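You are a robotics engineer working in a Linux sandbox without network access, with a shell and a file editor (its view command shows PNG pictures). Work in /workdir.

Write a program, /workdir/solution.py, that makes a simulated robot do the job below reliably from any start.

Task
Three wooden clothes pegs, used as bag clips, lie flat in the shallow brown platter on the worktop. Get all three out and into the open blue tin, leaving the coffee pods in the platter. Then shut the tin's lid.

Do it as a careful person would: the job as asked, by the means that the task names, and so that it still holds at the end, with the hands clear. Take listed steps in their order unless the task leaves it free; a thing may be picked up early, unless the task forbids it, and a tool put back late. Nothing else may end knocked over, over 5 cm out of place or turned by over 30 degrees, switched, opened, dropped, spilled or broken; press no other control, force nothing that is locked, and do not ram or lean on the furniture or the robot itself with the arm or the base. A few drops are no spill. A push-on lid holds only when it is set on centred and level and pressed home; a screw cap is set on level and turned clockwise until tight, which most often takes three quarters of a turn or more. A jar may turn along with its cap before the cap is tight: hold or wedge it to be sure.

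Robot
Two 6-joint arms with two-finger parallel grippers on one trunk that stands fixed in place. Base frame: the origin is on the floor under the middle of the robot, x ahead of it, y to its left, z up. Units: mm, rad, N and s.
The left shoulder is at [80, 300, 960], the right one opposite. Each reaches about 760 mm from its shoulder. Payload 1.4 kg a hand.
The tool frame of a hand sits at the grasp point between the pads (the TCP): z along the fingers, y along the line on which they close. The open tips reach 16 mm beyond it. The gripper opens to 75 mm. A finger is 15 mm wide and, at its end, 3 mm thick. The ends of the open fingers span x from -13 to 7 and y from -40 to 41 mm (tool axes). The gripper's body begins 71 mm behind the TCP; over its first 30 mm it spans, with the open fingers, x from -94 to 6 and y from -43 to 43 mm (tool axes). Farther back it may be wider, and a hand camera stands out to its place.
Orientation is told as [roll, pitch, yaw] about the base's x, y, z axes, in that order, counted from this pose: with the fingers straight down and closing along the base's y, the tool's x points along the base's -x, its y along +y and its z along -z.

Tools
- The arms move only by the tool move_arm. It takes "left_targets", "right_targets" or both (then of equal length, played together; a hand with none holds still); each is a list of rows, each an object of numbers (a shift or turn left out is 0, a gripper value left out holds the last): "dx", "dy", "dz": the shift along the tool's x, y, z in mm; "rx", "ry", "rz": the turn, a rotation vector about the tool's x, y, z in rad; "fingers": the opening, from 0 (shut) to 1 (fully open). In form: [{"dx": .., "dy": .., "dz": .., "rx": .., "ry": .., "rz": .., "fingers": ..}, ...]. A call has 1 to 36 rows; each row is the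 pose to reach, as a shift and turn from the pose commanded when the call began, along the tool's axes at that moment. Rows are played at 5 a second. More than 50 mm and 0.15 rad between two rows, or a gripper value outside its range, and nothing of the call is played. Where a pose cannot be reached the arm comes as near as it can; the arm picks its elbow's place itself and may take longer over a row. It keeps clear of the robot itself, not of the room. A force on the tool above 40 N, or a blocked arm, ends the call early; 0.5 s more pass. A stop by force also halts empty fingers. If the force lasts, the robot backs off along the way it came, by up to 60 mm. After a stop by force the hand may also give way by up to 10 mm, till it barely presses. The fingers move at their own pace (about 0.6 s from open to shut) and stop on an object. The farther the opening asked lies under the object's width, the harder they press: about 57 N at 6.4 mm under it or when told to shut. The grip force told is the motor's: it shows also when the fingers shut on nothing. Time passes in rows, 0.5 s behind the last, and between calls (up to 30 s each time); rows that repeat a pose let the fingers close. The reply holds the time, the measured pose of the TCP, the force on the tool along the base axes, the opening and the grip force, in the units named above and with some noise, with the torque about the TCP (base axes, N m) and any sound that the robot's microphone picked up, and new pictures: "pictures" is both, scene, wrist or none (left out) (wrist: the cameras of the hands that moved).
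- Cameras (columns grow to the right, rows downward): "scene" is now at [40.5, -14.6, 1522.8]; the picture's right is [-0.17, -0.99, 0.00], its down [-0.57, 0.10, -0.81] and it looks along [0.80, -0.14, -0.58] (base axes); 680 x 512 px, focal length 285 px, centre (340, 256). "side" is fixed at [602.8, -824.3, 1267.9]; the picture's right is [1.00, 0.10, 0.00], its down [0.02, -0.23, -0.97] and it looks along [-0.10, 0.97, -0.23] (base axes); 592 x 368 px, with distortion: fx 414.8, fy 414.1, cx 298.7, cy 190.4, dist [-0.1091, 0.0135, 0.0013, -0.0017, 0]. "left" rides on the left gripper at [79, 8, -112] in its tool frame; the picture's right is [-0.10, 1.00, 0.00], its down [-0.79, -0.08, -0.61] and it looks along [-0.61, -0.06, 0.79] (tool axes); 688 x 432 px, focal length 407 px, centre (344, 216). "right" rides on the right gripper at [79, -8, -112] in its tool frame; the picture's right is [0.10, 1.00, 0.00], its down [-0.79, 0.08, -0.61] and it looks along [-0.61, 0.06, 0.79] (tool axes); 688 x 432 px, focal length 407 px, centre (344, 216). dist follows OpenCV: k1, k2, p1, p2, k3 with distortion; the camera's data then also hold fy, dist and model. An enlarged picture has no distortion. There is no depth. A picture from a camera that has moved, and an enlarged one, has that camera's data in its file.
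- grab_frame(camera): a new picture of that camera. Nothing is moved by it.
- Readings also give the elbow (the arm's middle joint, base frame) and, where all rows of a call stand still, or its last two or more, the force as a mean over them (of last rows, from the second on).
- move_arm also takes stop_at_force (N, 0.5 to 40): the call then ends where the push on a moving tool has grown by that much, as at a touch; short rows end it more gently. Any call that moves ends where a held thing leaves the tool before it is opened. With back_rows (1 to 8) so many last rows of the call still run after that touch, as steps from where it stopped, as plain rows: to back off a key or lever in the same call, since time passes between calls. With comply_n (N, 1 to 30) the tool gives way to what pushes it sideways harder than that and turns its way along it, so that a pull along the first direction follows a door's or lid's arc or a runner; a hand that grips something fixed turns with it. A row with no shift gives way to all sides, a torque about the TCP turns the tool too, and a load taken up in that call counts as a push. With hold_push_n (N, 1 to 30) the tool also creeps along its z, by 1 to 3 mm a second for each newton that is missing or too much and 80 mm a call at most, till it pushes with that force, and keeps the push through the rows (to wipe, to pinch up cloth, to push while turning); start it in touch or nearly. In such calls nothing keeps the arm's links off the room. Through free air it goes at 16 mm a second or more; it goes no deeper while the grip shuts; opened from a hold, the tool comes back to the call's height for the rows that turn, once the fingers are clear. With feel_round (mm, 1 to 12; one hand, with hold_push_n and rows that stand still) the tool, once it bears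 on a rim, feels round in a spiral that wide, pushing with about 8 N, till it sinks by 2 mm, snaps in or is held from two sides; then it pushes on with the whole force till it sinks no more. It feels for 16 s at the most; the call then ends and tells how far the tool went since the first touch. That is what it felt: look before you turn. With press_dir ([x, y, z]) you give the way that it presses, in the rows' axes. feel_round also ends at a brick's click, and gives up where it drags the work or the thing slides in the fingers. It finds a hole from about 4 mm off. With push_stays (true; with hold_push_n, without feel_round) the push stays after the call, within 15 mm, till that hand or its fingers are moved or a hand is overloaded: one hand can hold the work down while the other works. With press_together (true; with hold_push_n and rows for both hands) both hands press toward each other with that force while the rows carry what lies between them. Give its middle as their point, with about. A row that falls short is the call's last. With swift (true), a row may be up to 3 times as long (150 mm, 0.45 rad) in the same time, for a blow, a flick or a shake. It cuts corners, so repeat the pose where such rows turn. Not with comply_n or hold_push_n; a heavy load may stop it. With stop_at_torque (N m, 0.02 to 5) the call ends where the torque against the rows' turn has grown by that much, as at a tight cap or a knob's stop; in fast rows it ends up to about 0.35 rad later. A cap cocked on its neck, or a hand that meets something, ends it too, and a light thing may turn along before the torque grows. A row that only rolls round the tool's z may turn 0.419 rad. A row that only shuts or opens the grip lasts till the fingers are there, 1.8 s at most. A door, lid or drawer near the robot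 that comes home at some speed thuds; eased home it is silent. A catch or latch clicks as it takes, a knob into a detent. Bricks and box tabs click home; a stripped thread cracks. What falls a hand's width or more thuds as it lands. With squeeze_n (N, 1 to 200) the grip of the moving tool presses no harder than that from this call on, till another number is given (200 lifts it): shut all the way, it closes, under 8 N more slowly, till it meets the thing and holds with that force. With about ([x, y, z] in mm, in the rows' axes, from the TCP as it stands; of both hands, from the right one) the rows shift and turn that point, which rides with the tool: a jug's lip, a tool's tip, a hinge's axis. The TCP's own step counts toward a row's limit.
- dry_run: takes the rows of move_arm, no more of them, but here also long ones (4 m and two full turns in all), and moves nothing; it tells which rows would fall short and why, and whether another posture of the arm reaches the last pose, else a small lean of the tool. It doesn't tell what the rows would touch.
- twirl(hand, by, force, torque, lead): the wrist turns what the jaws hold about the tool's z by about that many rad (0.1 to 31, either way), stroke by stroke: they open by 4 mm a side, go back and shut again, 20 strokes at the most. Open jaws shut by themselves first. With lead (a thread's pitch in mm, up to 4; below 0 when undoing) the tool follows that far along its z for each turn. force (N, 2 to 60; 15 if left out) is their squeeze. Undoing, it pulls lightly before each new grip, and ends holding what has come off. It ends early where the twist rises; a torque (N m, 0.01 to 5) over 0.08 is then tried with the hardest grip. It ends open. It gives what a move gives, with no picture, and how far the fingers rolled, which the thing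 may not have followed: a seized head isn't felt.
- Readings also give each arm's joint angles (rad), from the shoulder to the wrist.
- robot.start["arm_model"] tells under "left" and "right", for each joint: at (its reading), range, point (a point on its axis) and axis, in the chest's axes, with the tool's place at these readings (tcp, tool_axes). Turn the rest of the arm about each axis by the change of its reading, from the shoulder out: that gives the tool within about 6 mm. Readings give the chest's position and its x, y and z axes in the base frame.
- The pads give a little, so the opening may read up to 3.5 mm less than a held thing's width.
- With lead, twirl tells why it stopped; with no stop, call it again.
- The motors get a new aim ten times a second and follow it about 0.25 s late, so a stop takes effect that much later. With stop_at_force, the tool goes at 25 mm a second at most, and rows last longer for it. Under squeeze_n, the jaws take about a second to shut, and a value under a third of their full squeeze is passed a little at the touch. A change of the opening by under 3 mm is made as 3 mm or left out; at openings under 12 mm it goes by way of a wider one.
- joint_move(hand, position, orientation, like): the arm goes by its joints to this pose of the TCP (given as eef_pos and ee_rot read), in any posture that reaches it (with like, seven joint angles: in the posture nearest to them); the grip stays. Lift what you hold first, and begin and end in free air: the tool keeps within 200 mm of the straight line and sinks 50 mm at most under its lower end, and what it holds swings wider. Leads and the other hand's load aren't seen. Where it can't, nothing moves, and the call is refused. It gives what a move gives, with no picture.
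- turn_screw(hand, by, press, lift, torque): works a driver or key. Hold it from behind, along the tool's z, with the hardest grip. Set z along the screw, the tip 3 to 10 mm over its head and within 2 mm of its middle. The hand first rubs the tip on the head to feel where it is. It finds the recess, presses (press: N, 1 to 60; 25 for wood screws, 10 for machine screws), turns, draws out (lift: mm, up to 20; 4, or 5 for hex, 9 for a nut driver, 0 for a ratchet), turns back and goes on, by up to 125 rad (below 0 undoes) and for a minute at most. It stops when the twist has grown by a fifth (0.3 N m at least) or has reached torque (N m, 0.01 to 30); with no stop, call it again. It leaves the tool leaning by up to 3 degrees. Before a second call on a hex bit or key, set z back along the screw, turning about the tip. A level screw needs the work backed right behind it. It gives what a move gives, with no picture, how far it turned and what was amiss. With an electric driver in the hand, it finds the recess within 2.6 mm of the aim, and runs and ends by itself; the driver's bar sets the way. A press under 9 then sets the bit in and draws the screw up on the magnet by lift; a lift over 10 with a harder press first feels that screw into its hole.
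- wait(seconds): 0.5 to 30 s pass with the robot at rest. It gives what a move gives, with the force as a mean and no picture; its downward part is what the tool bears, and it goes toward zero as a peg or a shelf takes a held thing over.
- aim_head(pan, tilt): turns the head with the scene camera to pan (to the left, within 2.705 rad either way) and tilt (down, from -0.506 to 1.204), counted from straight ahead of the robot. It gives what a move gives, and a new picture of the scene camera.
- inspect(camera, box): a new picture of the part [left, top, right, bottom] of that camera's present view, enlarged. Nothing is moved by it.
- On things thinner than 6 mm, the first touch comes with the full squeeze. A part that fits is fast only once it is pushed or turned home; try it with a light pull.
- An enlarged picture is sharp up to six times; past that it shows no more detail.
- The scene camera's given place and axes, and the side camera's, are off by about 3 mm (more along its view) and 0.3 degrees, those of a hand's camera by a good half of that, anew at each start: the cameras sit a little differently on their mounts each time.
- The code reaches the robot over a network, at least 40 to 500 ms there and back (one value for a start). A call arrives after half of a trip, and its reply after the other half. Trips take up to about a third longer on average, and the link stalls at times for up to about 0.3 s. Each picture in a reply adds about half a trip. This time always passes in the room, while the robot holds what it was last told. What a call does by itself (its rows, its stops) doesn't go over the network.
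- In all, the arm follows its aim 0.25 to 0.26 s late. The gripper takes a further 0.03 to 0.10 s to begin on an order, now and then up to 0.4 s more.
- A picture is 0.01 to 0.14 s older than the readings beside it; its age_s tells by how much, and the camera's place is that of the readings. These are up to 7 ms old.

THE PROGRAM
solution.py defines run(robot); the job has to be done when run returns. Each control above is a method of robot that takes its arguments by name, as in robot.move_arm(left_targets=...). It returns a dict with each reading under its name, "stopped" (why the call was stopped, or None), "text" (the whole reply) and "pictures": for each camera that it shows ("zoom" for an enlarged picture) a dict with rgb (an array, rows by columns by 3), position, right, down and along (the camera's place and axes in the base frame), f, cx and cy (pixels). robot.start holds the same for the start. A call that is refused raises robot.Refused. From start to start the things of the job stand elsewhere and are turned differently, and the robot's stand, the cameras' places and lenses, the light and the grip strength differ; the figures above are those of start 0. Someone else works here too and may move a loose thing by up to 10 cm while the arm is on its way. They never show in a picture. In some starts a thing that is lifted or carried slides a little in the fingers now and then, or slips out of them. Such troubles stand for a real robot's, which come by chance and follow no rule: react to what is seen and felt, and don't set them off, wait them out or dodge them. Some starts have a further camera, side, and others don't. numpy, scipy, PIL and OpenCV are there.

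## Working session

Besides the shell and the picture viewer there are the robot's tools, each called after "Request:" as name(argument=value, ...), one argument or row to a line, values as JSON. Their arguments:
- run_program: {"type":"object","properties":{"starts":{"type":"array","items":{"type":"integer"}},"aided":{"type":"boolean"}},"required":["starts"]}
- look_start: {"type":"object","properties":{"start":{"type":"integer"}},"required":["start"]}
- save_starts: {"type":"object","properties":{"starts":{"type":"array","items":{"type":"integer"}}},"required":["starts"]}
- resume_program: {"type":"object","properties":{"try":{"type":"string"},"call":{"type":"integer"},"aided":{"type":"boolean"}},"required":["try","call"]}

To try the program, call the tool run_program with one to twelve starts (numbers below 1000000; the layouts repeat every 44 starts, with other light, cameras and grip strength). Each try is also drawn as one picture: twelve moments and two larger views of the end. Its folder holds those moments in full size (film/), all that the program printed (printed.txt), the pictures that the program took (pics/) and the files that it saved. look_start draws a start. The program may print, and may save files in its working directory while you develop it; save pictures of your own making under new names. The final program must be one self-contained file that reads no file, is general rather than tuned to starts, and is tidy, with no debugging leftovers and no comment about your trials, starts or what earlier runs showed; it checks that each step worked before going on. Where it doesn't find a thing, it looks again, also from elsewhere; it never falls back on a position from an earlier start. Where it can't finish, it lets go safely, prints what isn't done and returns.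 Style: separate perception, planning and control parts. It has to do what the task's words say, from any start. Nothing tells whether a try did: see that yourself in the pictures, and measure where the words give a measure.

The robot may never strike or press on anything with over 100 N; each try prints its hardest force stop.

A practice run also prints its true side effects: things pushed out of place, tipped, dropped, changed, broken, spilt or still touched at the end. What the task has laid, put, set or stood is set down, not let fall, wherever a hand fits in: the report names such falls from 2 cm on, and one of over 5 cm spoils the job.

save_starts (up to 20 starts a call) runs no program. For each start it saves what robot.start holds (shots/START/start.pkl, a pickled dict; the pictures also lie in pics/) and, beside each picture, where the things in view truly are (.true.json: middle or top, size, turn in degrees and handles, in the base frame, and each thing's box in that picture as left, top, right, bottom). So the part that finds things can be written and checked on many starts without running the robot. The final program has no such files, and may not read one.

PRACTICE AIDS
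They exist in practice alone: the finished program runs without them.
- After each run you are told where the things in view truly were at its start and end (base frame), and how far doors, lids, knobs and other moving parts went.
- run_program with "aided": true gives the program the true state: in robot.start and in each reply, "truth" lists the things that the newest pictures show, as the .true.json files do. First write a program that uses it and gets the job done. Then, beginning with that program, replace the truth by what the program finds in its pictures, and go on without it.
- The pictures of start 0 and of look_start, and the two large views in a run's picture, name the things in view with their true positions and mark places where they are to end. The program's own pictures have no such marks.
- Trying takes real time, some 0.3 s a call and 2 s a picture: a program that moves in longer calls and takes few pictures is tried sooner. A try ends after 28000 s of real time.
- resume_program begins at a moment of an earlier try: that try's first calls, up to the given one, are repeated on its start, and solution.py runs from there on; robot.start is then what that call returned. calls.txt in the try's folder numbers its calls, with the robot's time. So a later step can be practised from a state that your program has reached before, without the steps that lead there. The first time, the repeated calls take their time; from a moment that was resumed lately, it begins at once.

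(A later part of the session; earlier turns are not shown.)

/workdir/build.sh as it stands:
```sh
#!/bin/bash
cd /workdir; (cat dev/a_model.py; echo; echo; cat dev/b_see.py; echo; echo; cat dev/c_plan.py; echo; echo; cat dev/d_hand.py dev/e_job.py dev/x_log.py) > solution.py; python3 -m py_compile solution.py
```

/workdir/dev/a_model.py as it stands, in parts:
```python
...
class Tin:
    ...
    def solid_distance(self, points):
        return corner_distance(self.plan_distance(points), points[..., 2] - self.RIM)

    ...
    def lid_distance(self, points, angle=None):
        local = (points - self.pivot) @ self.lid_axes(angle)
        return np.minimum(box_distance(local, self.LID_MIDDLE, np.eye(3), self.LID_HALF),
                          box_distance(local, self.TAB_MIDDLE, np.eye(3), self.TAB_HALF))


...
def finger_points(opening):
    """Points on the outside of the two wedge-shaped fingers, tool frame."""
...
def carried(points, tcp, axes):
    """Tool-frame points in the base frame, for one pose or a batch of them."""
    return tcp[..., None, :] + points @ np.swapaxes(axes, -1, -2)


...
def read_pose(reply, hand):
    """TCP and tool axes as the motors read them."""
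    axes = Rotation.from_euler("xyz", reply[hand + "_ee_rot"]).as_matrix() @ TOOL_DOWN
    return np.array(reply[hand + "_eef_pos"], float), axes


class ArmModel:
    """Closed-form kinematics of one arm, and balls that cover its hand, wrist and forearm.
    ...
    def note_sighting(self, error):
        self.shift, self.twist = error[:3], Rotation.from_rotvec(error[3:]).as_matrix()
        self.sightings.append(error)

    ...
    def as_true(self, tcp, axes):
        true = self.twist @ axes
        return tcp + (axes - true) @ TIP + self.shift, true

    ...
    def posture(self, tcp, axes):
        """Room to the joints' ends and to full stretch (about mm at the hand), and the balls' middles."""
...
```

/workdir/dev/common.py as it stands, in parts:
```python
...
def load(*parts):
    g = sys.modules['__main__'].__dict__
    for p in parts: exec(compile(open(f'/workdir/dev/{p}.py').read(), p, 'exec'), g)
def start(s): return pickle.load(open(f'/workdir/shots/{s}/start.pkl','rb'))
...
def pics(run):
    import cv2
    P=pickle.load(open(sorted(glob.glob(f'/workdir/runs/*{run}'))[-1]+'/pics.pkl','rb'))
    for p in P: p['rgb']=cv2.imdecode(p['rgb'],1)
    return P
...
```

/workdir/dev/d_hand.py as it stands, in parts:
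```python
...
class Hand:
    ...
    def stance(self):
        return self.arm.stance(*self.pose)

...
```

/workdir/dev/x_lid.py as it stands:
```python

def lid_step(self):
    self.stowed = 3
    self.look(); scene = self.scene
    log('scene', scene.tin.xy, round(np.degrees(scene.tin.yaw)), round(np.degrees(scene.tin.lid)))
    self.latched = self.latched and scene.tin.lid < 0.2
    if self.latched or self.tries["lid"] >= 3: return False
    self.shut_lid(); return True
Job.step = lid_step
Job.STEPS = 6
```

View /workdir/pics/m.png

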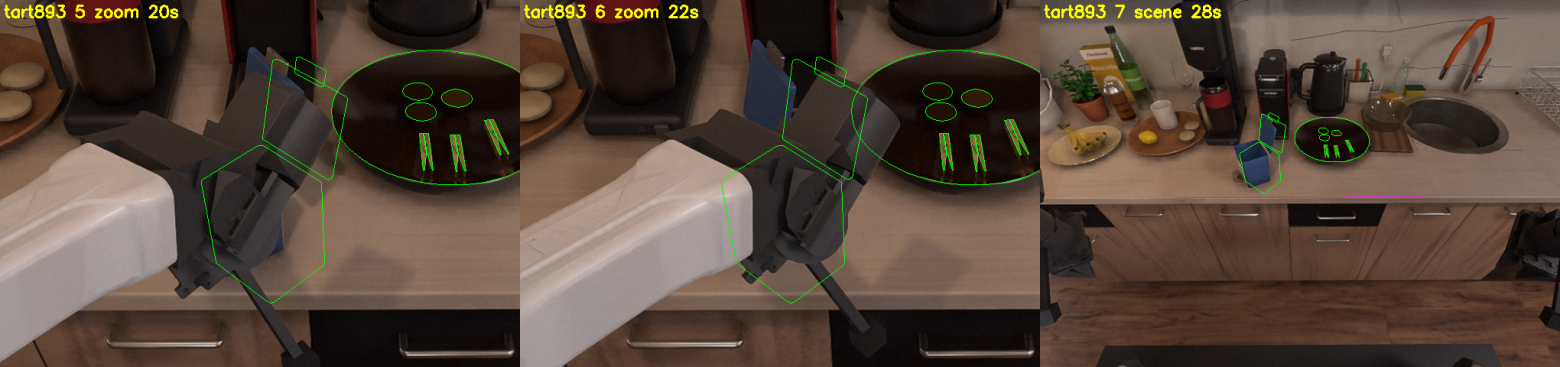

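```bash
cd /workdir && cat > t23.py <<'E'
import sys; sys.path.insert(0,'dev')
from common import *
load('a_model','b_see','c_plan')
P=pics('034_start893'); arm=ArmModel(start(13),'left'); e=P[11]['scene']['err']['left'][-1]; arm.note_sighting(e); print(e)
for i in (5,6):
    p=P[i]; tcp,ax=arm.as_true(*read_pose(p['reply'],'left')); print(p['t'],arm.stance(tcp,ax),p['reply']['left_force'],[(t['name'],t['centre']) for t in p['truth'] if 'soda' in t['name']])
    for xy,yaw in(((629,82),-133),((663,129),-147),((681,153),-153)):
        tin=Tin(np.array(xy)+(-8.,3),np.radians(yaw+90),Tin.LID_OPEN); pts=carried(finger_points(0),tcp,ax); b=arm.posture(tcp,ax)[1]
        print('  ',xy,'finger',np.minimum(tin.solid_distance(pts),tin.lid_distance(pts)).min().round(),'body',(np.minimum(tin.solid_distance(b),tin.lid_distance(b))-arm.radii).min().round())
E
python3 t23.py; grep -l "TRUE tin" runs/*/log.txt | while read f; do n=$(grep -c "TRUE tin" $f); [ $n -gt 1 ] && echo $f $(grep "TRUE tin" $f | head -6 | sed 's/ *TRUE tin//' | tr -d '\n' | cut -c1-200); done
```

```text
[-3.69  6.89 -0.18  0.09  0.08  0.  ]
20.5 [ 502.95  131.5  1021.76    0.65    0.73   -0.93] [-1.3, 3.2, -0.7] [('soda tin', [663.0, 129.0, 937.0]), ('soda tin lid', [697.0, 78.0, 1040.0])]
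   (629, 82) finger 76.0 body 134.0
   (663, 129) finger 93.0 body 177.0
   (681, 153) finger 117.0 body 183.0
22.1 [ 529.38  103.24 1021.94    0.69    0.79   -1.02] [-6.3, 8.0, -2.9] [('soda tin', [681.0, 153.0, 937.0]), ('soda tin lid', [709.0, 98.0, 1040.0])]
   (629, 82) finger 41.0 body 124.0
   (663, 129) finger 77.0 body 158.0
   (681, 153) finger 106.0 body 167.0
runs/013_start0/log.txt 8 ([545.0, -63.0], -90.0)272 ([549.0, -67.0], -88.0)
runs/013_start13/log.txt 8 ([629.0, 82.0], -133.0)371 ([632.0, 79.0], -130.0)
runs/013_start39/log.txt 8 ([529.0, 152.0], 66.0)209 ([531.0, 229.0], 58.0)
runs/013_start8/log.txt 8 ([591.0, 23.0], 71.0)62 ([588.0, -180.0], 75.0)341 ([588.0, 22.0], 77.0)
runs/034_start893/log.txt 8 ([629.0, 82.0], -133.0)20 ([663.0, 129.0], -147.0)22 ([681.0, 153.0], -153.0)84 ([678.0, 160.0], -158.0)
runs/034_start907/log.txt 7 ([587.0, -156.0], -126.0)22 ([637.0, -139.0], -138.0)
```

```bash
cd /workdir && cat > solution.py <<'E'
def run(robot):
    robot.wait(seconds=1.0)
E
```

```text
(no output)
```

Request:
resume_program(
  try="034_start893",
  call=14,
  aided=true,
)

```text
start 893: the program ran to its end; ended at 30 s after 1 calls; force stops 0; side effects: none; picture: runs/035_start893/film.png
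truly, at the start (base frame, mm): clothes peg middle [805.0, -105.0, 891.0], turned 0.0 degrees; soda tin middle [629.0, 82.0, 937.0], turned -133.0 degrees; clothes peg middle [802.0, -145.0, 891.0], turned 0.0 degrees; clothes peg middle [834.0, -198.0, 891.0], turned 8.0 degrees; soda tin lid middle [673.0, 40.0, 1040.0], turned to 105.0 degrees (shut 0.0, open 105.0); coffee maker switch middle [846.0, 260.0, 898.0], turned to -10.0 degrees (shut -10.0, open 10.0)
truly, at the end (base frame, mm): clothes peg middle [805.0, -105.0, 891.0], turned 0.0 degrees; soda tin middle [681.0, 153.0, 937.0], turned -153.0 degrees; clothes peg middle [802.0, -145.0, 891.0], turned 0.0 degrees; clothes peg middle [834.0, -198.0, 891.0], turned 8.0 degrees; soda tin lid middle [709.0, 98.0, 1040.0], turned to 105.0 degrees (shut 0.0, open 105.0)
truly, parts that move: soda tin lid turns from 0 (shut) to 105 (open) degrees: 105 at the start, 105 to 105 on the way, 105 at the end; coffee maker switch turns from -10 (shut) to 10 (open) degrees: -10 at the start, -10 to -10 on the way, -10 at the end
```

```bash
cd /workdir && for f in $(grep -l "HOME tin" runs/0[12]*/log.txt); do echo "$f: $(grep -E '^[0-9]+ (scene|slide)' $f | sed -E 's/^[0-9]+ scene (\[[^]]*\]) (-?[0-9]+) ([0-9]+).*/\1\2/; s/^[0-9]+ slide ([a-z]+).*/S-\1/' | tr -d ' ' | uniq | head -12 | tr '\n' ' ')"; done | cut -c1-260
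```

```text
runs/019_start66/log.txt: [573.935.7]-163 S-tin [574.8200.5]-165 S-platter [575.200.4]-166 [574.8201.]-166 [576.4202.5]-166 [576.6203.2]-167 S-platter [576.7203.2]-167 S-tin [605.842.9]-169 
runs/020_start91/log.txt: [459.1141.9]41 [458.141.2]41 [461.5137.9]43 [461.3137.6]43 [489.146.2]45 [490.7147.5]45 [499.1140.1]40 [499.140.1]40 [502.3138.]40 [502.3137.9]40 [509.4136.2]39 
runs/020_start92/log.txt: [425.471.7]-44 [425.471.5]-44 [424.970.5]-42 [427.69.4]-44 [431.70.5]-44 
runs/020_start96/log.txt: [590.624.5]163 S-tin [591.390.4]180 
runs/020_start98/log.txt: [429.2256.1]94 [484.1260.7]107 [484.3260.9]107 [484.2260.7]107 [484.5261.]107 [483.8263.1]110 
runs/021_start100/log.txt: [460.3218.7]87 [486.9148.1]94 [488.2147.7]95 [487.6148.2]94 [488.6148.4]94 [489.1150.1]97 
runs/021_start104/log.txt: [535.8-84.3]98 
runs/023_start96/log.txt: [590.524.8]164 S-tin [586.1-177.8]165 S-platter [585.4-179.]164 [603.5-253.]149 [603.3-252.9]149 [603.9-253.]149 [603.8-253.1]149 S-platter [603.8-253.]149 S-tin 
runs/029_start122/log.txt: [394.4148.]-3 [434.3153.8]-4 [434.2153.8]-4 [434.5153.5]-4 [434.4153.3]-3 [433.6153.7]-3 [433.5153.4]-3 [433.7153.4]-3 [434.6153.8]-3 [435.152.8]-2 [436.2153.8]-2 [435.5152.8]-1 
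runs/029_start123/log.txt: [441.6154.8]0 [439.8154.2]0 [437.8154.5]-1 [437.8154.4]-1 [421.9126.5]25 
```

```bash
cd /workdir && sed -n '19,57p' runs/034_start893/calls.txt | tr '\n' ';' | sed 's/ s move_arm//g'; tail -5 runs/023_start96/log.txt | cut -c1-150; grep -n "HOME" runs/023_start96/log.txt
```

```text
19 38.9 s grab_frame;20 41.6;21 41.8 s inspect;22 43.2;23 43.4 s inspect;24 44.7;25 44.9 s inspect;26 46.2;27 46.4 s inspect;28 47.7;29 47.9 s inspect;30 54.2;31 55.3;32 56.8;33 58.2;34 59.5;35 60.8;36 62.2;37 63.5;38 64.8;39 66.2;40 67.5;41 68.8;42 70.2;43 71.5;44 72.8;45 74.2;46 75.5;47 76.8;48 80.1;49 81.2;50 82.1;51 83.0;52 84.3;53 84.5 s inspect;54 89.2;55 90.4 s aim_head;56 90.8 s inspect;57 91.5 s inspect;604   touch True [ 2.1 -0.9 10. ]
624   pressed True [ 1.  -2.   6.6] wrist [0.87, -0.5, -1.19] [117. 103.  35.] 13 [[91. -6. -3. 10.  2.  1. -8. 16. -3.]]
626    tracked 3 [1 1 5] [0 1 3] [ 0.  2. -6.]
635 scene [604.8 -67.6] 151 0 [805.6   3.6] [] 3 stowed 3
The pegs are in the tin and its lid is shut.
32:188   HOME tin [611.  -17.9]
35:189   HOME tin [630.1 -44.8]
```

Request:
resume_program(
  try="034_start893",
  call=31,
  aided=true,
)

```text
start 893: the program ran to its end; ended at 57 s after 1 calls; force stops 0; side effects: soda tin was pushed out of place; picture: runs/036_start893/film.png
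truly, at the start (base frame, mm): clothes peg middle [805.0, -105.0, 891.0], turned 0.0 degrees; soda tin middle [629.0, 82.0, 937.0], turned -133.0 degrees; clothes peg middle [802.0, -145.0, 891.0], turned 0.0 degrees; clothes peg middle [834.0, -198.0, 891.0], turned 8.0 degrees; soda tin lid middle [673.0, 40.0, 1040.0], turned to 105.0 degrees (shut 0.0, open 105.0); coffee maker switch middle [846.0, 260.0, 898.0], turned to -10.0 degrees (shut -10.0, open 10.0)
truly, at the end (base frame, mm): clothes peg middle [805.0, -105.0, 891.0], turned 0.0 degrees; soda tin middle [678.0, 160.0, 937.0], turned -159.0 degrees; clothes peg middle [802.0, -145.0, 891.0], turned 0.0 degrees; clothes peg middle [834.0, -198.0, 891.0], turned 8.0 degrees; soda tin lid middle [679.0, 157.0, 1018.0], turned to 22.9 degrees (shut 0.0, open 105.0); coffee maker switch middle [846.0, 260.0, 898.0], turned to -10.0 degrees (shut -10.0, open 10.0); coffee jug middle [901.0, 312.0, 1010.0], turned 150.0 degrees; pod machine lid middle [977.0, 100.0, 1123.0], turned to -0.0 degrees (shut 0.0, open 100.0); coffee pod middle [871.0, -100.0, 897.0], turned 0.0 degrees; filter coffee maker middle [981.0, 300.0, 1100.0], turned -90.0 degrees; platter middle [860.0, -130.0, 899.0], turned 0.0 degrees; coffee pad middle [900.0, 450.0, 899.0], turned 0.0 degrees; coffee pod middle [917.0, -100.0, 897.0], turned 0.0 degrees; pod coffee machine middle [1070.0, 100.0, 997.0], turned -90.0 degrees; coffee pod middle [900.0, -150.0, 897.0], turned 0.0 degrees; coffee pad middle [970.0, 450.0, 899.0], turned 0.0 degrees
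truly, parts that move: soda tin lid turns from 0 (shut) to 105 (open) degrees: 105 at the start, 22.9 to 105 on the way, 22.9 at the end; coffee maker switch turns from -10 (shut) to 10 (open) degrees: -10 at the start, -10 to -10 on the way, -10 at the end; pod machine lid turns from 0 (shut) to 100 (open) degrees: -0 at the start, -0 to -0 on the way, -0 at the end; cutlery drawer slides from 0 (shut) to 368 (open) mm: 0 at the start, 0 to 0 on the way, 0 at the end; pod coffee machine cup key slides from 0 (shut) to 3 (open) mm: -0 at the start, -0 to -0 on the way, -0 at the end
```

```bash
cd /workdir && tail -2 runs/023_start96/calls.txt
```

```text
506 635.0 s inspect
507 635.6 s inspect
```

Request:
resume_program(
  try="023_start96",
  call=507,
  aided=true,
)

```text
start 96: the program ran to its end; ended at 637 s after 1 calls; force stops 0; side effects: none; picture: runs/037_start96/film.png
truly, at the start (base frame, mm): clothes peg middle [755.0, 45.0, 891.0], turned 0.0 degrees; soda tin middle [591.0, 23.0, 937.0], turned 71.0 degrees; clothes peg middle [752.0, 5.0, 891.0], turned 0.0 degrees; clothes peg middle [784.0, -48.0, 891.0], turned 8.0 degrees; soda tin lid middle [534.0, 43.0, 1040.0], turned to 105.0 degrees (shut 0.0, open 105.0); coffee maker switch middle [796.0, 410.0, 898.0], turned to -10.0 degrees (shut -10.0, open 10.0); sink left door middle [575.0, -328.0, 494.0], turned to 0.0 degrees (shut 0.0, open 105.0); baking cupboard door middle [575.0, 362.0, 494.0], turned to 0.0 degrees (shut 0.0, open 105.0)
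truly, at the end (base frame, mm): clothes peg middle [613.0, -80.0, 889.0], turned 80.0 degrees; soda tin middle [604.0, -69.0, 937.0], turned 57.0 degrees; clothes peg middle [630.0, -76.0, 896.0], turned 45.0 degrees; clothes peg middle [615.0, -66.0, 899.0], turned 36.0 degrees; soda tin lid middle [605.0, -70.0, 1000.0], turned to -0.0 degrees (shut 0.0, open 105.0)
truly, parts that move: soda tin lid turns from 0 (shut) to 105 (open) degrees: 105 at the start, -0 to 105 on the way, -0 at the end; coffee maker switch turns from -10 (shut) to 10 (open) degrees: -10 at the start, -10 to -10 on the way, -10 at the end; sink left door turns from 0 (shut) to 105 (open) degrees: 0 at the start, 0 to 0 on the way, 0 at the end; baking cupboard door turns from 0 (shut) to 105 (open) degrees: 0 at the start, 0 to 0 on the way, 0 at the end; cutlery drawer slides from 0 (shut) to 368 (open) mm: 0 at the start, 0 to 0 on the way, 0 at the end; pod machine lid turns from 0 (shut) to 100 (open) degrees: -0 at the start, -0 to -0 on the way, -0 at the end
```

```bash
cd /workdir; ./build.sh; cat dev/x_lid.py >> solution.py; grep -n "flank" dev/c_plan.py | head -3
```

```text
302:        flank = np.clip(0.5 * (np.abs(local[..., 1]) - 24.0), 0.0, 10.0) * (local[..., 0] < 80.0)     # may push on the lid's side edge
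303:        lid = np.minimum(box_distance(local, Tin.LID_MIDDLE - 12.0 * UP, np.eye(3), Tin.LID_HALF + 12.0 * UP) + flank,
```

Request:
run_program(
  starts=[937,981,951,888],
  aided=true,
)

```text
start 937: the program ran to its end; ended at 93 s after 49 calls; force stops 0; side effects: none; picture: runs/038_start937/film.png
truly, at the start (base frame, mm): clothes peg middle [805.0, -105.0, 891.0], turned 0.0 degrees; soda tin middle [629.0, 82.0, 937.0], turned -133.0 degrees; clothes peg middle [802.0, -145.0, 891.0], turned 0.0 degrees; clothes peg middle [834.0, -198.0, 891.0], turned 8.0 degrees; soda tin lid middle [673.0, 40.0, 1040.0], turned to 105.0 degrees (shut 0.0, open 105.0); coffee maker switch middle [846.0, 260.0, 898.0], turned to -10.0 degrees (shut -10.0, open 10.0)
truly, at the end (base frame, mm): clothes peg middle [805.0, -105.0, 891.0], turned 0.0 degrees; soda tin middle [635.0, 90.0, 937.0], turned -128.0 degrees; clothes peg middle [802.0, -145.0, 891.0], turned 0.0 degrees; clothes peg middle [834.0, -198.0, 891.0], turned 8.0 degrees; soda tin lid middle [634.0, 91.0, 1000.0], turned to -0.0 degrees (shut 0.0, open 105.0)
truly, parts that move: soda tin lid turns from 0 (shut) to 105 (open) degrees: 105 at the start, -0 to 105 on the way, -0 at the end; coffee maker switch turns from -10 (shut) to 10 (open) degrees: -10 at the start, -10 to -10 on the way, -10 at the end; pod machine lid turns from 0 (shut) to 100 (open) degrees: -0 at the start, -0 to -0 on the way, -0 at the end; cutlery drawer slides from 0 (shut) to 368 (open) mm: 0 at the start, 0 to 0 on the way, 0 at the end

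start 981: the program ran to its end; ended at 77 s after 47 calls; force stops 0; side effects: none; picture: runs/038_start981/film.png
truly, at the start (base frame, mm): clothes peg middle [805.0, -105.0, 891.0], turned 0.0 degrees; soda tin middle [629.0, 82.0, 937.0], turned -133.0 degrees; clothes peg middle [802.0, -145.0, 891.0], turned 0.0 degrees; clothes peg middle [834.0, -198.0, 891.0], turned 8.0 degrees; soda tin lid middle [673.0, 40.0, 1040.0], turned to 105.0 degrees (shut 0.0, open 105.0)
truly, at the end (base frame, mm): clothes peg middle [805.0, -105.0, 891.0], turned 0.0 degrees; soda tin middle [637.0, 89.0, 937.0], turned -125.0 degrees; clothes peg middle [802.0, -145.0, 891.0], turned 0.0 degrees; clothes peg middle [834.0, -198.0, 891.0], turned 8.0 degrees; soda tin lid middle [636.0, 89.0, 1000.0], turned to -0.0 degrees (shut 0.0, open 105.0)
truly, parts that move: soda tin lid turns from 0 (shut) to 105 (open) degrees: 105 at the start, -0 to 105 on the way, -0 at the end; coffee maker switch turns from -10 (shut) to 10 (open) degrees: -10 at the start, -10 to -10 on the way, -10 at the end; pod machine lid turns from 0 (shut) to 100 (open) degrees: -0 at the start, -0 to -0 on the way, -0 at the end; cutlery drawer slides from 0 (shut) to 368 (open) mm: 0 at the start, 0 to 0 on the way, 0 at the end; pod coffee machine cup key slides from 0 (shut) to 3 (open) mm: -0 at the start, -0 to -0 on the way, -0 at the end

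start 951: the program ran to its end; ended at 64 s after 47 calls; force stops 0; side effects: none; picture: runs/038_start951/film.png
truly, at the start (base frame, mm): clothes peg middle [707.0, -290.0, 891.0], turned -45.0 degrees; soda tin middle [587.0, -156.0, 937.0], turned -126.0 degrees; clothes peg middle [677.0, -316.0, 891.0], turned -45.0 degrees; clothes peg middle [662.0, -376.0, 891.0], turned -37.0 degrees; soda tin lid middle [636.0, -191.0, 1040.0], turned to 105.0 degrees (shut 0.0, open 105.0); cutlery drawer middle [681.0, -310.0, 728.0], slid to 0.0 (shut 0.0, open 368.0); sink left door middle [316.0, -426.0, 494.0], turned to 0.0 degrees (shut 0.0, open 105.0); platter middle [728.0, -346.0, 899.0], turned -45.0 degrees; wooden board middle [633.0, -583.0, 887.0], turned -48.0 degrees; coffee pod middle [742.0, -389.0, 897.0], turned -45.0 degrees
truly, at the end (base frame, mm): clothes peg middle [707.0, -290.0, 891.0], turned -45.0 degrees; soda tin middle [586.0, -155.0, 937.0], turned -128.0 degrees; clothes peg middle [677.0, -316.0, 891.0], turned -45.0 degrees; clothes peg middle [662.0, -376.0, 891.0], turned -37.0 degrees; soda tin lid middle [584.0, -154.0, 1000.0], turned to -0.0 degrees (shut 0.0, open 105.0); wooden board middle [633.0, -583.0, 887.0], turned -48.0 degrees
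truly, parts that move: soda tin lid turns from 0 (shut) to 105 (open) degrees: 105 at the start, -0 to 105 on the way, -0 at the end; cutlery drawer slides from 0 (shut) to 368 (open) mm: 0 at the start, 0 to 0 on the way, 0 at the end; sink left door turns from 0 (shut) to 105 (open) degrees: 0 at the start, 0 to 0 on the way, 0 at the end; pod machine lid turns from 0 (shut) to 100 (open) degrees: -0 at the start, -0 to -0 on the way, -0 at the end; kettle lid turns from 0 (shut) to 82 (open) degrees: -0 at the start, -0 to -0 on the way, -0 at the end; coffee maker switch turns from -10 (shut) to 10 (open) degrees: -10 at the start, -10 to -10 on the way, -10 at the end

start 888: the program ran to its end; ended at 64 s after 48 calls; force stops 0; side effects: none; picture: runs/038_start888/film.png
truly, at the start (base frame, mm): clothes peg middle [755.0, 45.0, 891.0], turned 0.0 degrees; soda tin middle [591.0, 23.0, 937.0], turned 71.0 degrees; clothes peg middle [752.0, 5.0, 891.0], turned 0.0 degrees; clothes peg middle [784.0, -48.0, 891.0], turned 8.0 degrees; soda tin lid middle [534.0, 43.0, 1040.0], turned to 105.0 degrees (shut 0.0, open 105.0); coffee maker switch middle [796.0, 410.0, 898.0], turned to -10.0 degrees (shut -10.0, open 10.0); sink left door middle [575.0, -328.0, 494.0], turned to 0.0 degrees (shut 0.0, open 105.0); baking cupboard door middle [575.0, 362.0, 494.0], turned to 0.0 degrees (shut 0.0, open 105.0)
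truly, at the end (base frame, mm): clothes peg middle [755.0, 45.0, 891.0], turned 0.0 degrees; soda tin middle [592.0, 23.0, 937.0], turned 71.0 degrees; clothes peg middle [752.0, 5.0, 891.0], turned 0.0 degrees; clothes peg middle [784.0, -48.0, 891.0], turned 8.0 degrees; soda tin lid middle [593.0, 22.0, 1000.0], turned to -0.0 degrees (shut 0.0, open 105.0)
truly, parts that move: soda tin lid turns from 0 (shut) to 105 (open) degrees: 105 at the start, -0 to 105 on the way, -0 at the end; coffee maker switch turns from -10 (shut) to 10 (open) degrees: -10 at the start, -10 to -10 on the way, -10 at the end; sink left door turns from 0 (shut) to 105 (open) degrees: 0 at the start, 0 to 0 on the way, 0 at the end; baking cupboard door turns from 0 (shut) to 105 (open) degrees: 0 at the start, 0 to 0 on the way, 0 at the end; cutlery drawer slides from 0 (shut) to 368 (open) mm: 0 at the start, 0 to 0 on the way, 0 at the end; pod machine lid turns from 0 (shut) to 100 (open) degrees: -0 at the start, -0 to -0 on the way, -0 at the end
```

```bash
cd /workdir && ./build.sh && wc -l solution.py dev/*.py && ls runs | tail -20
```

```text
  1978 solution.py
   416 dev/a_model.py
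   444 dev/b_see.py
   479 dev/c_plan.py
    31 dev/common.py
   187 dev/d_hand.py
   410 dev/e_job.py
    79 dev/kin.py
    10 dev/x_lid.py
    36 dev/x_log.py
    41 dev/x_main.py
    29 dev/x_truth.py
  4140 total
033_start123
034_start880
034_start893
034_start899
034_start900
034_start905
034_start907
034_start911
034_start912
034_start914
034_start915
034_start917
034_start921
035_start893
036_start893
037_start96
038_start888
038_start937
038_start951
038_start981
```

```bash
cd /workdir && cat dev/a_model.py
```

```text
"""Put the three clothes pegs from the platter into the blue tin and shut its lid.

Parts: geometry (shapes and kinematics), perception (pictures to poses),
planning (poses to paths) and control (paths to motion, and the job itself).
Lengths are in mm and angles in rad, in the robot's base frame.
"""
from collections import Counter
from dataclasses import dataclass, field, replace
from itertools import accumulate, takewhile

import cv2
import numpy as np
from scipy import ndimage, optimize
from scipy.spatial.transform import Rotation

# =============================================================================
# Geometry
# =============================================================================

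UP = np.array([0.0, 0.0, 1.0])
TOOL_DOWN = np.diag([-1.0, 1.0, -1.0])   # tool axes when the fingers point straight down
TIP = np.array([-1.0, 0.0, 16.0])        # middle of the fingertips, tool frame
FULL_OPENING = 75.0
WORKTOP_Z = 880.0
PEG_COUNT = 3


def wrap(angle):
    return (angle + np.pi) % (2 * np.pi) - np.pi


def heading(angle):
    """Level unit vector(s) at an angle from the x axis."""
    return np.stack([np.cos(angle), np.sin(angle), np.zeros_like(angle)], -1)


def turn(axis, angle):
    """Rotation matrices about the x (0), y (1) or z (2) axis."""
    angle = np.asarray(angle, float)
    i, j = (axis + 1) % 3, (axis + 2) % 3
    matrix = np.zeros(angle.shape + (3, 3))
    matrix[..., axis, axis] = 1.0
    matrix[..., i, i] = matrix[..., j, j] = np.cos(angle)
    matrix[..., j, i] = np.sin(angle)
    matrix[..., i, j] = -np.sin(angle)
    return matrix


def hinge(value):
    return np.maximum(value, 0.0)


def corner_distance(*gaps):
    """Signed distance to a convex corner, from the signed distances to its faces."""
    return np.sqrt(sum(hinge(gap) ** 2 for gap in gaps)) + np.minimum(np.maximum.reduce(gaps), 0.0)


def box_distance(points, centre, axes, half):
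    gaps = np.abs((points - centre) @ axes) - half
    return corner_distance(gaps[..., 0], gaps[..., 1], gaps[..., 2])


def rounded_box(half, rounding, low, high):
    """Points round the top and the foot of an upright box or cylinder."""
    angles = (np.arange(24) + 0.5) * np.pi / 12
    ring = np.sign(heading(angles)) * np.append(np.subtract(half, rounding), 0.0) + rounding * heading(angles)
    return np.vstack([ring + UP * low, ring + UP * high])


def minimise(residuals, start, probe, rounds=25):
    """Levenberg-Marquardt; residuals maps a batch of parameter rows to rows of residuals."""
    x = np.array(start, float)
    probe = np.broadcast_to(np.asarray(probe, float), x.shape)
    eye = np.eye(len(x))
    damping, cost = 1e-4, np.inf
    for _ in range(rounds):
        rows = residuals(np.vstack([x, x + eye * probe]))
        slopes = rows[1:] - rows[0]
        cost = rows[0] @ rows[0]
        dampings = damping * np.array([0.1, 1.0, 10.0, 100.0, 1e3, 1e4])
        steps = [np.linalg.solve(slopes @ slopes.T + d * eye, -slopes @ rows[0]) for d in dampings]
        trials = x + np.array(steps) * probe
        costs = (residuals(trials) ** 2).sum(1)
        best = np.argmin(costs)
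        if costs[best] >= cost:
            break
        gain = cost - costs[best]
        x, cost, damping = trials[best], costs[best], max(dampings[best], 1e-8)
        if gain < 1e-3 * cost:
            break
    return x, cost


@dataclass(frozen=True)
class Peg:
    centre: np.ndarray
    axes: np.ndarray            # columns: toward the head, across, up

    HALF = np.array([36.0, 6.5, 5.0])
    JAW = np.array([(36.0, 0.5, 5.0), (36.0, 6.0, 5.0), (-36.0, 6.0, 5.0), (-36.0, 4.6, 5.0), (-4.0, 0.5, 5.0)])

    @property
    def yaw(self):
        return np.arctan2(self.axes[1, 0], self.axes[0, 0])

    def distance(self, points):
        return box_distance(points, self.centre, self.axes, self.HALF)

    def outline(self):
        """Points along the four long edges."""
        grid = [(a, b, c) for a in np.linspace(-1, 1, 5) for b in (-1, 1) for c in (-1, 1)]
        return self.centre + (np.array(grid) * self.HALF) @ self.axes.T

    def faces(self):
        """Corners of the two wooden halves' top faces."""
        return [self.centre + (self.JAW * (1.0, side, 1.0)) @ self.axes.T for side in (-1.0, 1.0)]


@dataclass(frozen=True)
class Pod:
    xy: np.ndarray

    RADIUS = 20.0
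    TOP = WORKTOP_Z + 29.0

    def outline(self):
        return np.append(self.xy, self.TOP) + self.RADIUS * heading(np.arange(24) * np.pi / 12)

    def distance(self, points):
        return corner_distance(np.linalg.norm(points[..., :2] - self.xy, axis=-1) - self.RADIUS,
                               points[..., 2] - self.TOP)


@dataclass(frozen=True)
class Platter:
    xy: np.ndarray

    RADIUS = 145.0
    FLAT_RADIUS = 97.0
    FLOOR = WORKTOP_Z + 6.0
    RIM = WORKTOP_Z + 38.0
    SLOPE = np.arctan2(RIM - FLOOR, RADIUS - FLAT_RADIUS)

    def outline(self):
        """Points along the rim, inside its bright bevel."""
        return np.append(self.xy, self.RIM - 2.5) + (self.RADIUS - 2.0) * heading(np.arange(120) * np.pi / 60)

    def radius_of(self, points):
        return np.linalg.norm(points[..., :2] - self.xy, axis=-1)

    def surface(self, points):
        """Height of whatever a thing lies on there: the platter's inside or the worktop."""
        radius = self.radius_of(points)
        inside = self.FLOOR + hinge(radius - self.FLAT_RADIUS) * np.tan(self.SLOPE)
        return np.where(radius < self.RADIUS, inside, WORKTOP_Z)

    def wall_distance(self, points):
        """Distance to the sloping wall, a thin cone."""
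        out, up = self.radius_of(points) - self.RADIUS, points[..., 2] - self.RIM
        along = out * np.cos(self.SLOPE) + up * np.sin(self.SLOPE)
        across = up * np.cos(self.SLOPE) - out * np.sin(self.SLOPE)
        return corner_distance(along, np.abs(across + 2.5) - 2.5)

    def lying_peg(self, xy, yaw):
        """A peg at rest there, with each end on whatever lies under it."""
        ends = np.append(xy, 0.0) + heading(yaw) * np.array([[-0.9], [0.9]]) * Peg.HALF[0]
        low, high = self.surface(ends)
        slope = np.arctan2(high - low, 1.8 * Peg.HALF[0])
        return Peg(np.append(xy, (low + high) / 2 + Peg.HALF[2]), turn(2, yaw) @ turn(1, -slope))


@dataclass(frozen=True)
class Tin:
    xy: np.ndarray
    yaw: float                  # from the tin's middle toward its hinge
    lid: float                  # 0 is shut

    HALF = np.array([42.5, 47.5])
    ROUNDING = 7.0
    WALL = 2.0
    FLOOR = WORKTOP_Z + 3.0
    RIM = WORKTOP_Z + 115.0
    LID_OPEN = np.radians(105.0)
    LID_MIDDLE = np.array([46.5, 0.0, 4.0])     # lid frame: from the hinge, along it, outward
    LID_HALF = np.array([44.0, 48.5, 3.0])
    TAB_MIDDLE = np.array([97.0, 0.0, 4.0])
    TAB_HALF = np.array([8.0, 18.0, 2.0])
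    BODY_POINTS = rounded_box(HALF, ROUNDING, WORKTOP_Z, RIM)
    LID_POINTS = LID_MIDDLE + rounded_box(LID_HALF[:2], 2.0, -LID_HALF[2], LID_HALF[2])
    TAB_POINTS = TAB_MIDDLE + rounded_box(TAB_HALF[:2], 1.0, -TAB_HALF[2], TAB_HALF[2])

    @property
    def pivot(self):
        return np.append(self.xy, self.RIM + 1.0) + 45.0 * heading(self.yaw)

    def lid_axes(self, angle=None):
        return turn(2, self.yaw + np.pi) @ turn(1, -(self.lid if angle is None else angle))

    def outlines(self):
        """Points round the body, the lid and the lid's metal tab."""
        pivot, axes = self.pivot, self.lid_axes()
        return [np.append(self.xy, 0.0) + self.BODY_POINTS @ turn(2, self.yaw).T,
                pivot + self.LID_POINTS @ axes.T, pivot + self.TAB_POINTS @ axes.T]

    def rim_corners(self):
        corners = np.array([(x, y, 0.0) for x in (-1, 1) for y in (-1, 1)]) * np.append(self.HALF, 0.0)
        return np.append(self.xy, self.RIM) + corners @ turn(2, self.yaw).T

    def plan_distance(self, points):
        """Signed level distance to the outside of the walls."""
        gaps = np.abs((points[..., :2] - self.xy) @ turn(2, self.yaw)[:2, :2]) - self.HALF + self.ROUNDING
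        return corner_distance(gaps[..., 0], gaps[..., 1]) - self.ROUNDING

    def solid_distance(self, points):
        return corner_distance(self.plan_distance(points), points[..., 2] - self.RIM)

    def well_distance(self, points):
        """Room round points that have to stay inside the walls or above them."""
        return corner_distance(-self.plan_distance(points) - self.WALL, points[..., 2] - self.RIM)

    def lid_distance(self, points, angle=None):
        local = (points - self.pivot) @ self.lid_axes(angle)
        return np.minimum(box_distance(local, self.LID_MIDDLE, np.eye(3), self.LID_HALF),
                          box_distance(local, self.TAB_MIDDLE, np.eye(3), self.TAB_HALF))


@dataclass(frozen=True)
class Worktop:
    inward: np.ndarray          # level unit vector from the front edge toward the wall
    edge: float                 # where the front edge lies along it

    FREE_STRIP = 265.0          # appliances stand behind a strip this deep
    FREE_SPAN = 290.0           # and farther than this to either side of the platter

    @property
    def along(self):
        return np.array([-self.inward[1], self.inward[0]])

    def depth(self, points):
        return points[..., :2] @ self.inward - self.edge


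@dataclass(frozen=True)
class Scene:
    worktop: Worktop
    platter: Platter
    tin: Tin
    pegs: list = field(default_factory=list)
    pods: list = field(default_factory=list)

    def without(self, peg):
        return replace(self, pegs=[other for other in self.pegs if other is not peg])

    def ground_distance(self, points):
        in_platter = self.platter.radius_of(points) < Platter.FLAT_RADIUS + 8.0
        level = np.where(in_platter, Platter.FLOOR, WORKTOP_Z)
        return corner_distance(points[..., 2] - level, -self.worktop.depth(points))

    def appliance_distance(self, points):
        return corner_distance(Worktop.FREE_STRIP - self.worktop.depth(points),
                               Platter.RADIUS + 15.0 - self.platter.radius_of(points))

    def small_things_distance(self, points):
        distance = np.full(points.shape[:-1], 100.0)
        low = points[..., 2] < Pod.TOP + 35.0
        if low.any() and (self.pegs or self.pods):
            distance[low] = np.minimum.reduce([thing.distance(points[low]) for thing in self.pegs + self.pods])
        return distance


def tool_pose(grip):
    """TCP and tool axes for rows of (fingertip x, y, z, azimuth, tilt, lean).

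    The fingers are tilted from straight down toward the azimuth, about the line on which
    they close; lean raises that line from level.
    """
    grip = np.asarray(grip, float)
    axes = turn(2, grip[..., 3]) @ turn(0, grip[..., 5]) @ turn(1, -grip[..., 4]) @ TOOL_DOWN
    return grip[..., :3] - axes @ TIP, axes


def finger_points(opening):
    """Points on the outside of the two wedge-shaped fingers, tool frame."""
    slope = [(16, -8), (8, -15), (0, -22), (-8, -29), (-16, -36), (-24, -43), (-32, -51),
             (-40, -59), (-48, -70), (-54, -82), (-61, -101), (-71, -102), (-80, -102)]
    points = []
    for z, back in slope:
        outer = opening / 2 + 3.0 + 21.0 * min(1.0, (16.0 - z) / 68.0)
        for x in np.linspace(7.0, back, 2 + int((7.0 - back) / 45.0)):
            points += [(x, outer, z), (x, -outer, z)]
        if z > -60 and opening < 20.0:
            points += [(7.0, 0.0, z), (back, 0.0, z)]
    return np.array(points)


def carried(points, tcp, axes):
    """Tool-frame points in the base frame, for one pose or a batch of them."""
    return tcp[..., None, :] + points @ np.swapaxes(axes, -1, -2)


def wrist_angles(axes, swivel):
    """Pitch from straight down, sideways swing and roll of a tool, in the arm's plane."""
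    local = turn(2, -swivel) @ axes
    pitch = np.arctan2(local[..., 0, 2], -local[..., 2, 2])
    cos, sin = np.cos(pitch), np.sin(pitch)
    roll = np.arctan2(local[..., 0, 1] * cos + local[..., 2, 1] * sin,
                      -local[..., 0, 0] * cos - local[..., 2, 0] * sin)
    return pitch, np.arcsin(np.clip(local[..., 1, 2], -1.0, 1.0)), roll


def read_pose(reply, hand):
    """TCP and tool axes as the motors read them."""
    axes = Rotation.from_euler("xyz", reply[hand + "_ee_rot"]).as_matrix() @ TOOL_DOWN
    return np.array(reply[hand + "_eef_pos"], float), axes


class ArmModel:
    """Closed-form kinematics of one arm, and balls that cover its hand, wrist and forearm.

    A stance is a row (fingertip x, y, z, pitch, swing, roll) that tells where the hand truly is.
    shift and twist hold how far the true hand was last seen from where the motors read it.
    """

    def __init__(self, start, hand):
        model = start["arm_model"][hand]
        chest, chest_axes = np.array(start["chest position"]), np.array(start["chest axes"])
        points = chest + np.array(model["point"]) @ chest_axes
        roll_axis = np.array(model["axis"][6]) @ chest_axes
        tcp = chest + np.array(model["tcp"]) @ chest_axes
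        wrist = points[6] + roll_axis * ((points[5] - points[6]) @ roll_axis)
        upper, fore = points[3] - points[1], points[4] - points[3]
        self.hand = hand
        self.side = 1.0 if hand == "left" else -1.0
        self.shift, self.twist, self.sightings = np.zeros(3), np.eye(3), []
        self.base = np.append(points[0][:2], points[1][2])
        self.offset = np.linalg.norm(points[1] - self.base)
        self.upper, self.fore = np.linalg.norm(upper), np.linalg.norm(fore)
        self.link = np.linalg.norm(wrist - points[4])
        self.wrist = np.array(model["tool_axes"]) @ chest_axes @ (wrist - tcp)
        self.crank = model["at"][3] - np.arccos(upper @ fore / self.upper / self.fore)
        ranges = np.array(model["range"])[[1, 3, 4, 5, 6]]
        ranges[3] -= ranges[3].mean()
        self.low, self.high = ranges.T
        plate = [(x, y, -91, 11) for x in (-83, -57, -31, -5) for y in (-32, -11, 11, 32)
                 if x in (-83, -5) or abs(y) > 20]
        motor = [(-44, 0, -120, 30), (-44, 0, -143, 32), (-87, 0, -112, 20), (*self.wrist, 46)]
        camera = [(x, self.side * x / 10, -122, 8) for x in (-4, 14, 32, 50, 66)] + [(86, self.side * 9, -122, 20)]
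        self.balls = np.array(plate + motor + camera, float)
        self.parts = np.cumsum([len(plate) + len(motor), len(camera), 1])     # where the camera, the wrist's motor and the forearm begin
        self.radii = np.append(self.balls[:, 3], [42.0, 44.0, 40.0, 40.0, 40.0, 40.0])
        picture, (tcp, axes) = start["pictures"][hand], read_pose(start, hand)
        self.eye = (np.array(picture["position"]) - tcp) @ axes
        self.eye_axes = axes.T @ np.array([picture[name] for name in ("right", "down", "along")]).T
        self.eye_field = np.array([picture["cx"], picture["cy"]]) / picture["f"]

    def note_sighting(self, error):
        self.shift, self.twist = error[:3], Rotation.from_rotvec(error[3:]).as_matrix()
        self.sightings.append(error)

    def bearing(self, point):
        return np.arctan2(point[..., 1] - self.base[1], point[..., 0] - self.base[0])

    def pose(self, stance):
        stance = np.asarray(stance, float)
        axes = (turn(2, self.bearing(stance)) @ turn(1, -stance[..., 3]) @ turn(0, stance[..., 4])
                @ TOOL_DOWN @ turn(2, stance[..., 5]))
        return stance[..., :3] - axes @ TIP, axes

    def stance(self, tcp, axes):
        tip = tcp + axes @ TIP
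        return np.concatenate([tip, np.stack(wrist_angles(axes, self.bearing(tip)), -1)], -1)

    def as_read(self, tcp, axes):
        read = self.twist.T @ axes
        return tcp + (axes - read) @ TIP - self.shift, read

    def as_true(self, tcp, axes):
        true = self.twist @ axes
        return tcp + (axes - true) @ TIP + self.shift, true

    def in_picture(self, tcp, axes, points):
        """Where points lie in the hand's picture, from -1 to 1 across and down, for a batch of poses."""
        local = ((points - tcp[:, None]) @ axes - self.eye) @ self.eye_axes
        return local[..., :2] / np.maximum(local[..., 2:], 30.0) / self.eye_field

    def press_levers(self, tcp, axes):
        """The lever arms by which a push from below on the fingertips bends the wrist's three joints."""
        wrist = tcp + axes @ self.wrist
        out, pitch = heading(self.bearing(wrist)), wrist_angles(axes, self.bearing(wrist))[0][..., None]
        moment = np.cross(tcp + axes @ TIP - wrist, UP)
        joints = np.stack([np.cross(out, UP), out * np.cos(pitch) + UP * np.sin(pitch), axes[..., 2]], -2)
        return np.abs((joints @ moment[..., None])[..., 0] + self.link * np.sin(pitch) * (1.0, 0.0, 0.0))

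    def posture(self, tcp, axes):
        """Room to the joints' ends and to full stretch (about mm at the hand), and the balls' middles."""
        read_tcp, read_axes = self.as_read(tcp, axes)
        wrist = read_tcp + read_axes @ self.wrist
        swivel = self.bearing(wrist)
        pitch, swing, roll = wrist_angles(read_axes, swivel)
        out = np.linalg.norm((wrist - self.base)[..., :2], axis=-1) - self.offset - self.link * np.sin(pitch)
        up = wrist[..., 2] - self.base[2] + self.link * np.cos(pitch)
        span = np.hypot(out, up)
        bend = np.arccos(np.clip((span ** 2 - self.upper ** 2 - self.fore ** 2) / (2 * self.upper * self.fore), -1, 1))
        shoulder = np.arctan2(out, up) - np.arctan2(self.fore * np.sin(bend), self.upper + self.fore * np.cos(bend))
        elbow = bend + self.crank
        joints = np.stack([shoulder, elbow, np.pi - pitch - shoulder - elbow, swing, roll], -1)
        room = np.concatenate([np.minimum(joints - self.low, self.high - joints) * 150.0,
                               (self.upper + self.fore - span)[..., None]], -1)
        share = np.linspace(0.0, 0.8, 5)
        level = out[..., None] + (self.upper * np.sin(shoulder) - out)[..., None] * share
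        height = up[..., None] + (self.upper * np.cos(shoulder) - up)[..., None] * share
        forearm = self.base + heading(swivel)[..., None, :] * (self.offset + level)[..., None] + UP * height[..., None]
        motor = tcp + axes @ self.wrist + 66.0 * (heading(swivel) * np.cos(pitch)[..., None] + UP * np.sin(pitch)[..., None])
        return room, np.concatenate([carried(self.balls[:, :3], tcp, axes), motor[..., None, :], forearm], -2)
```

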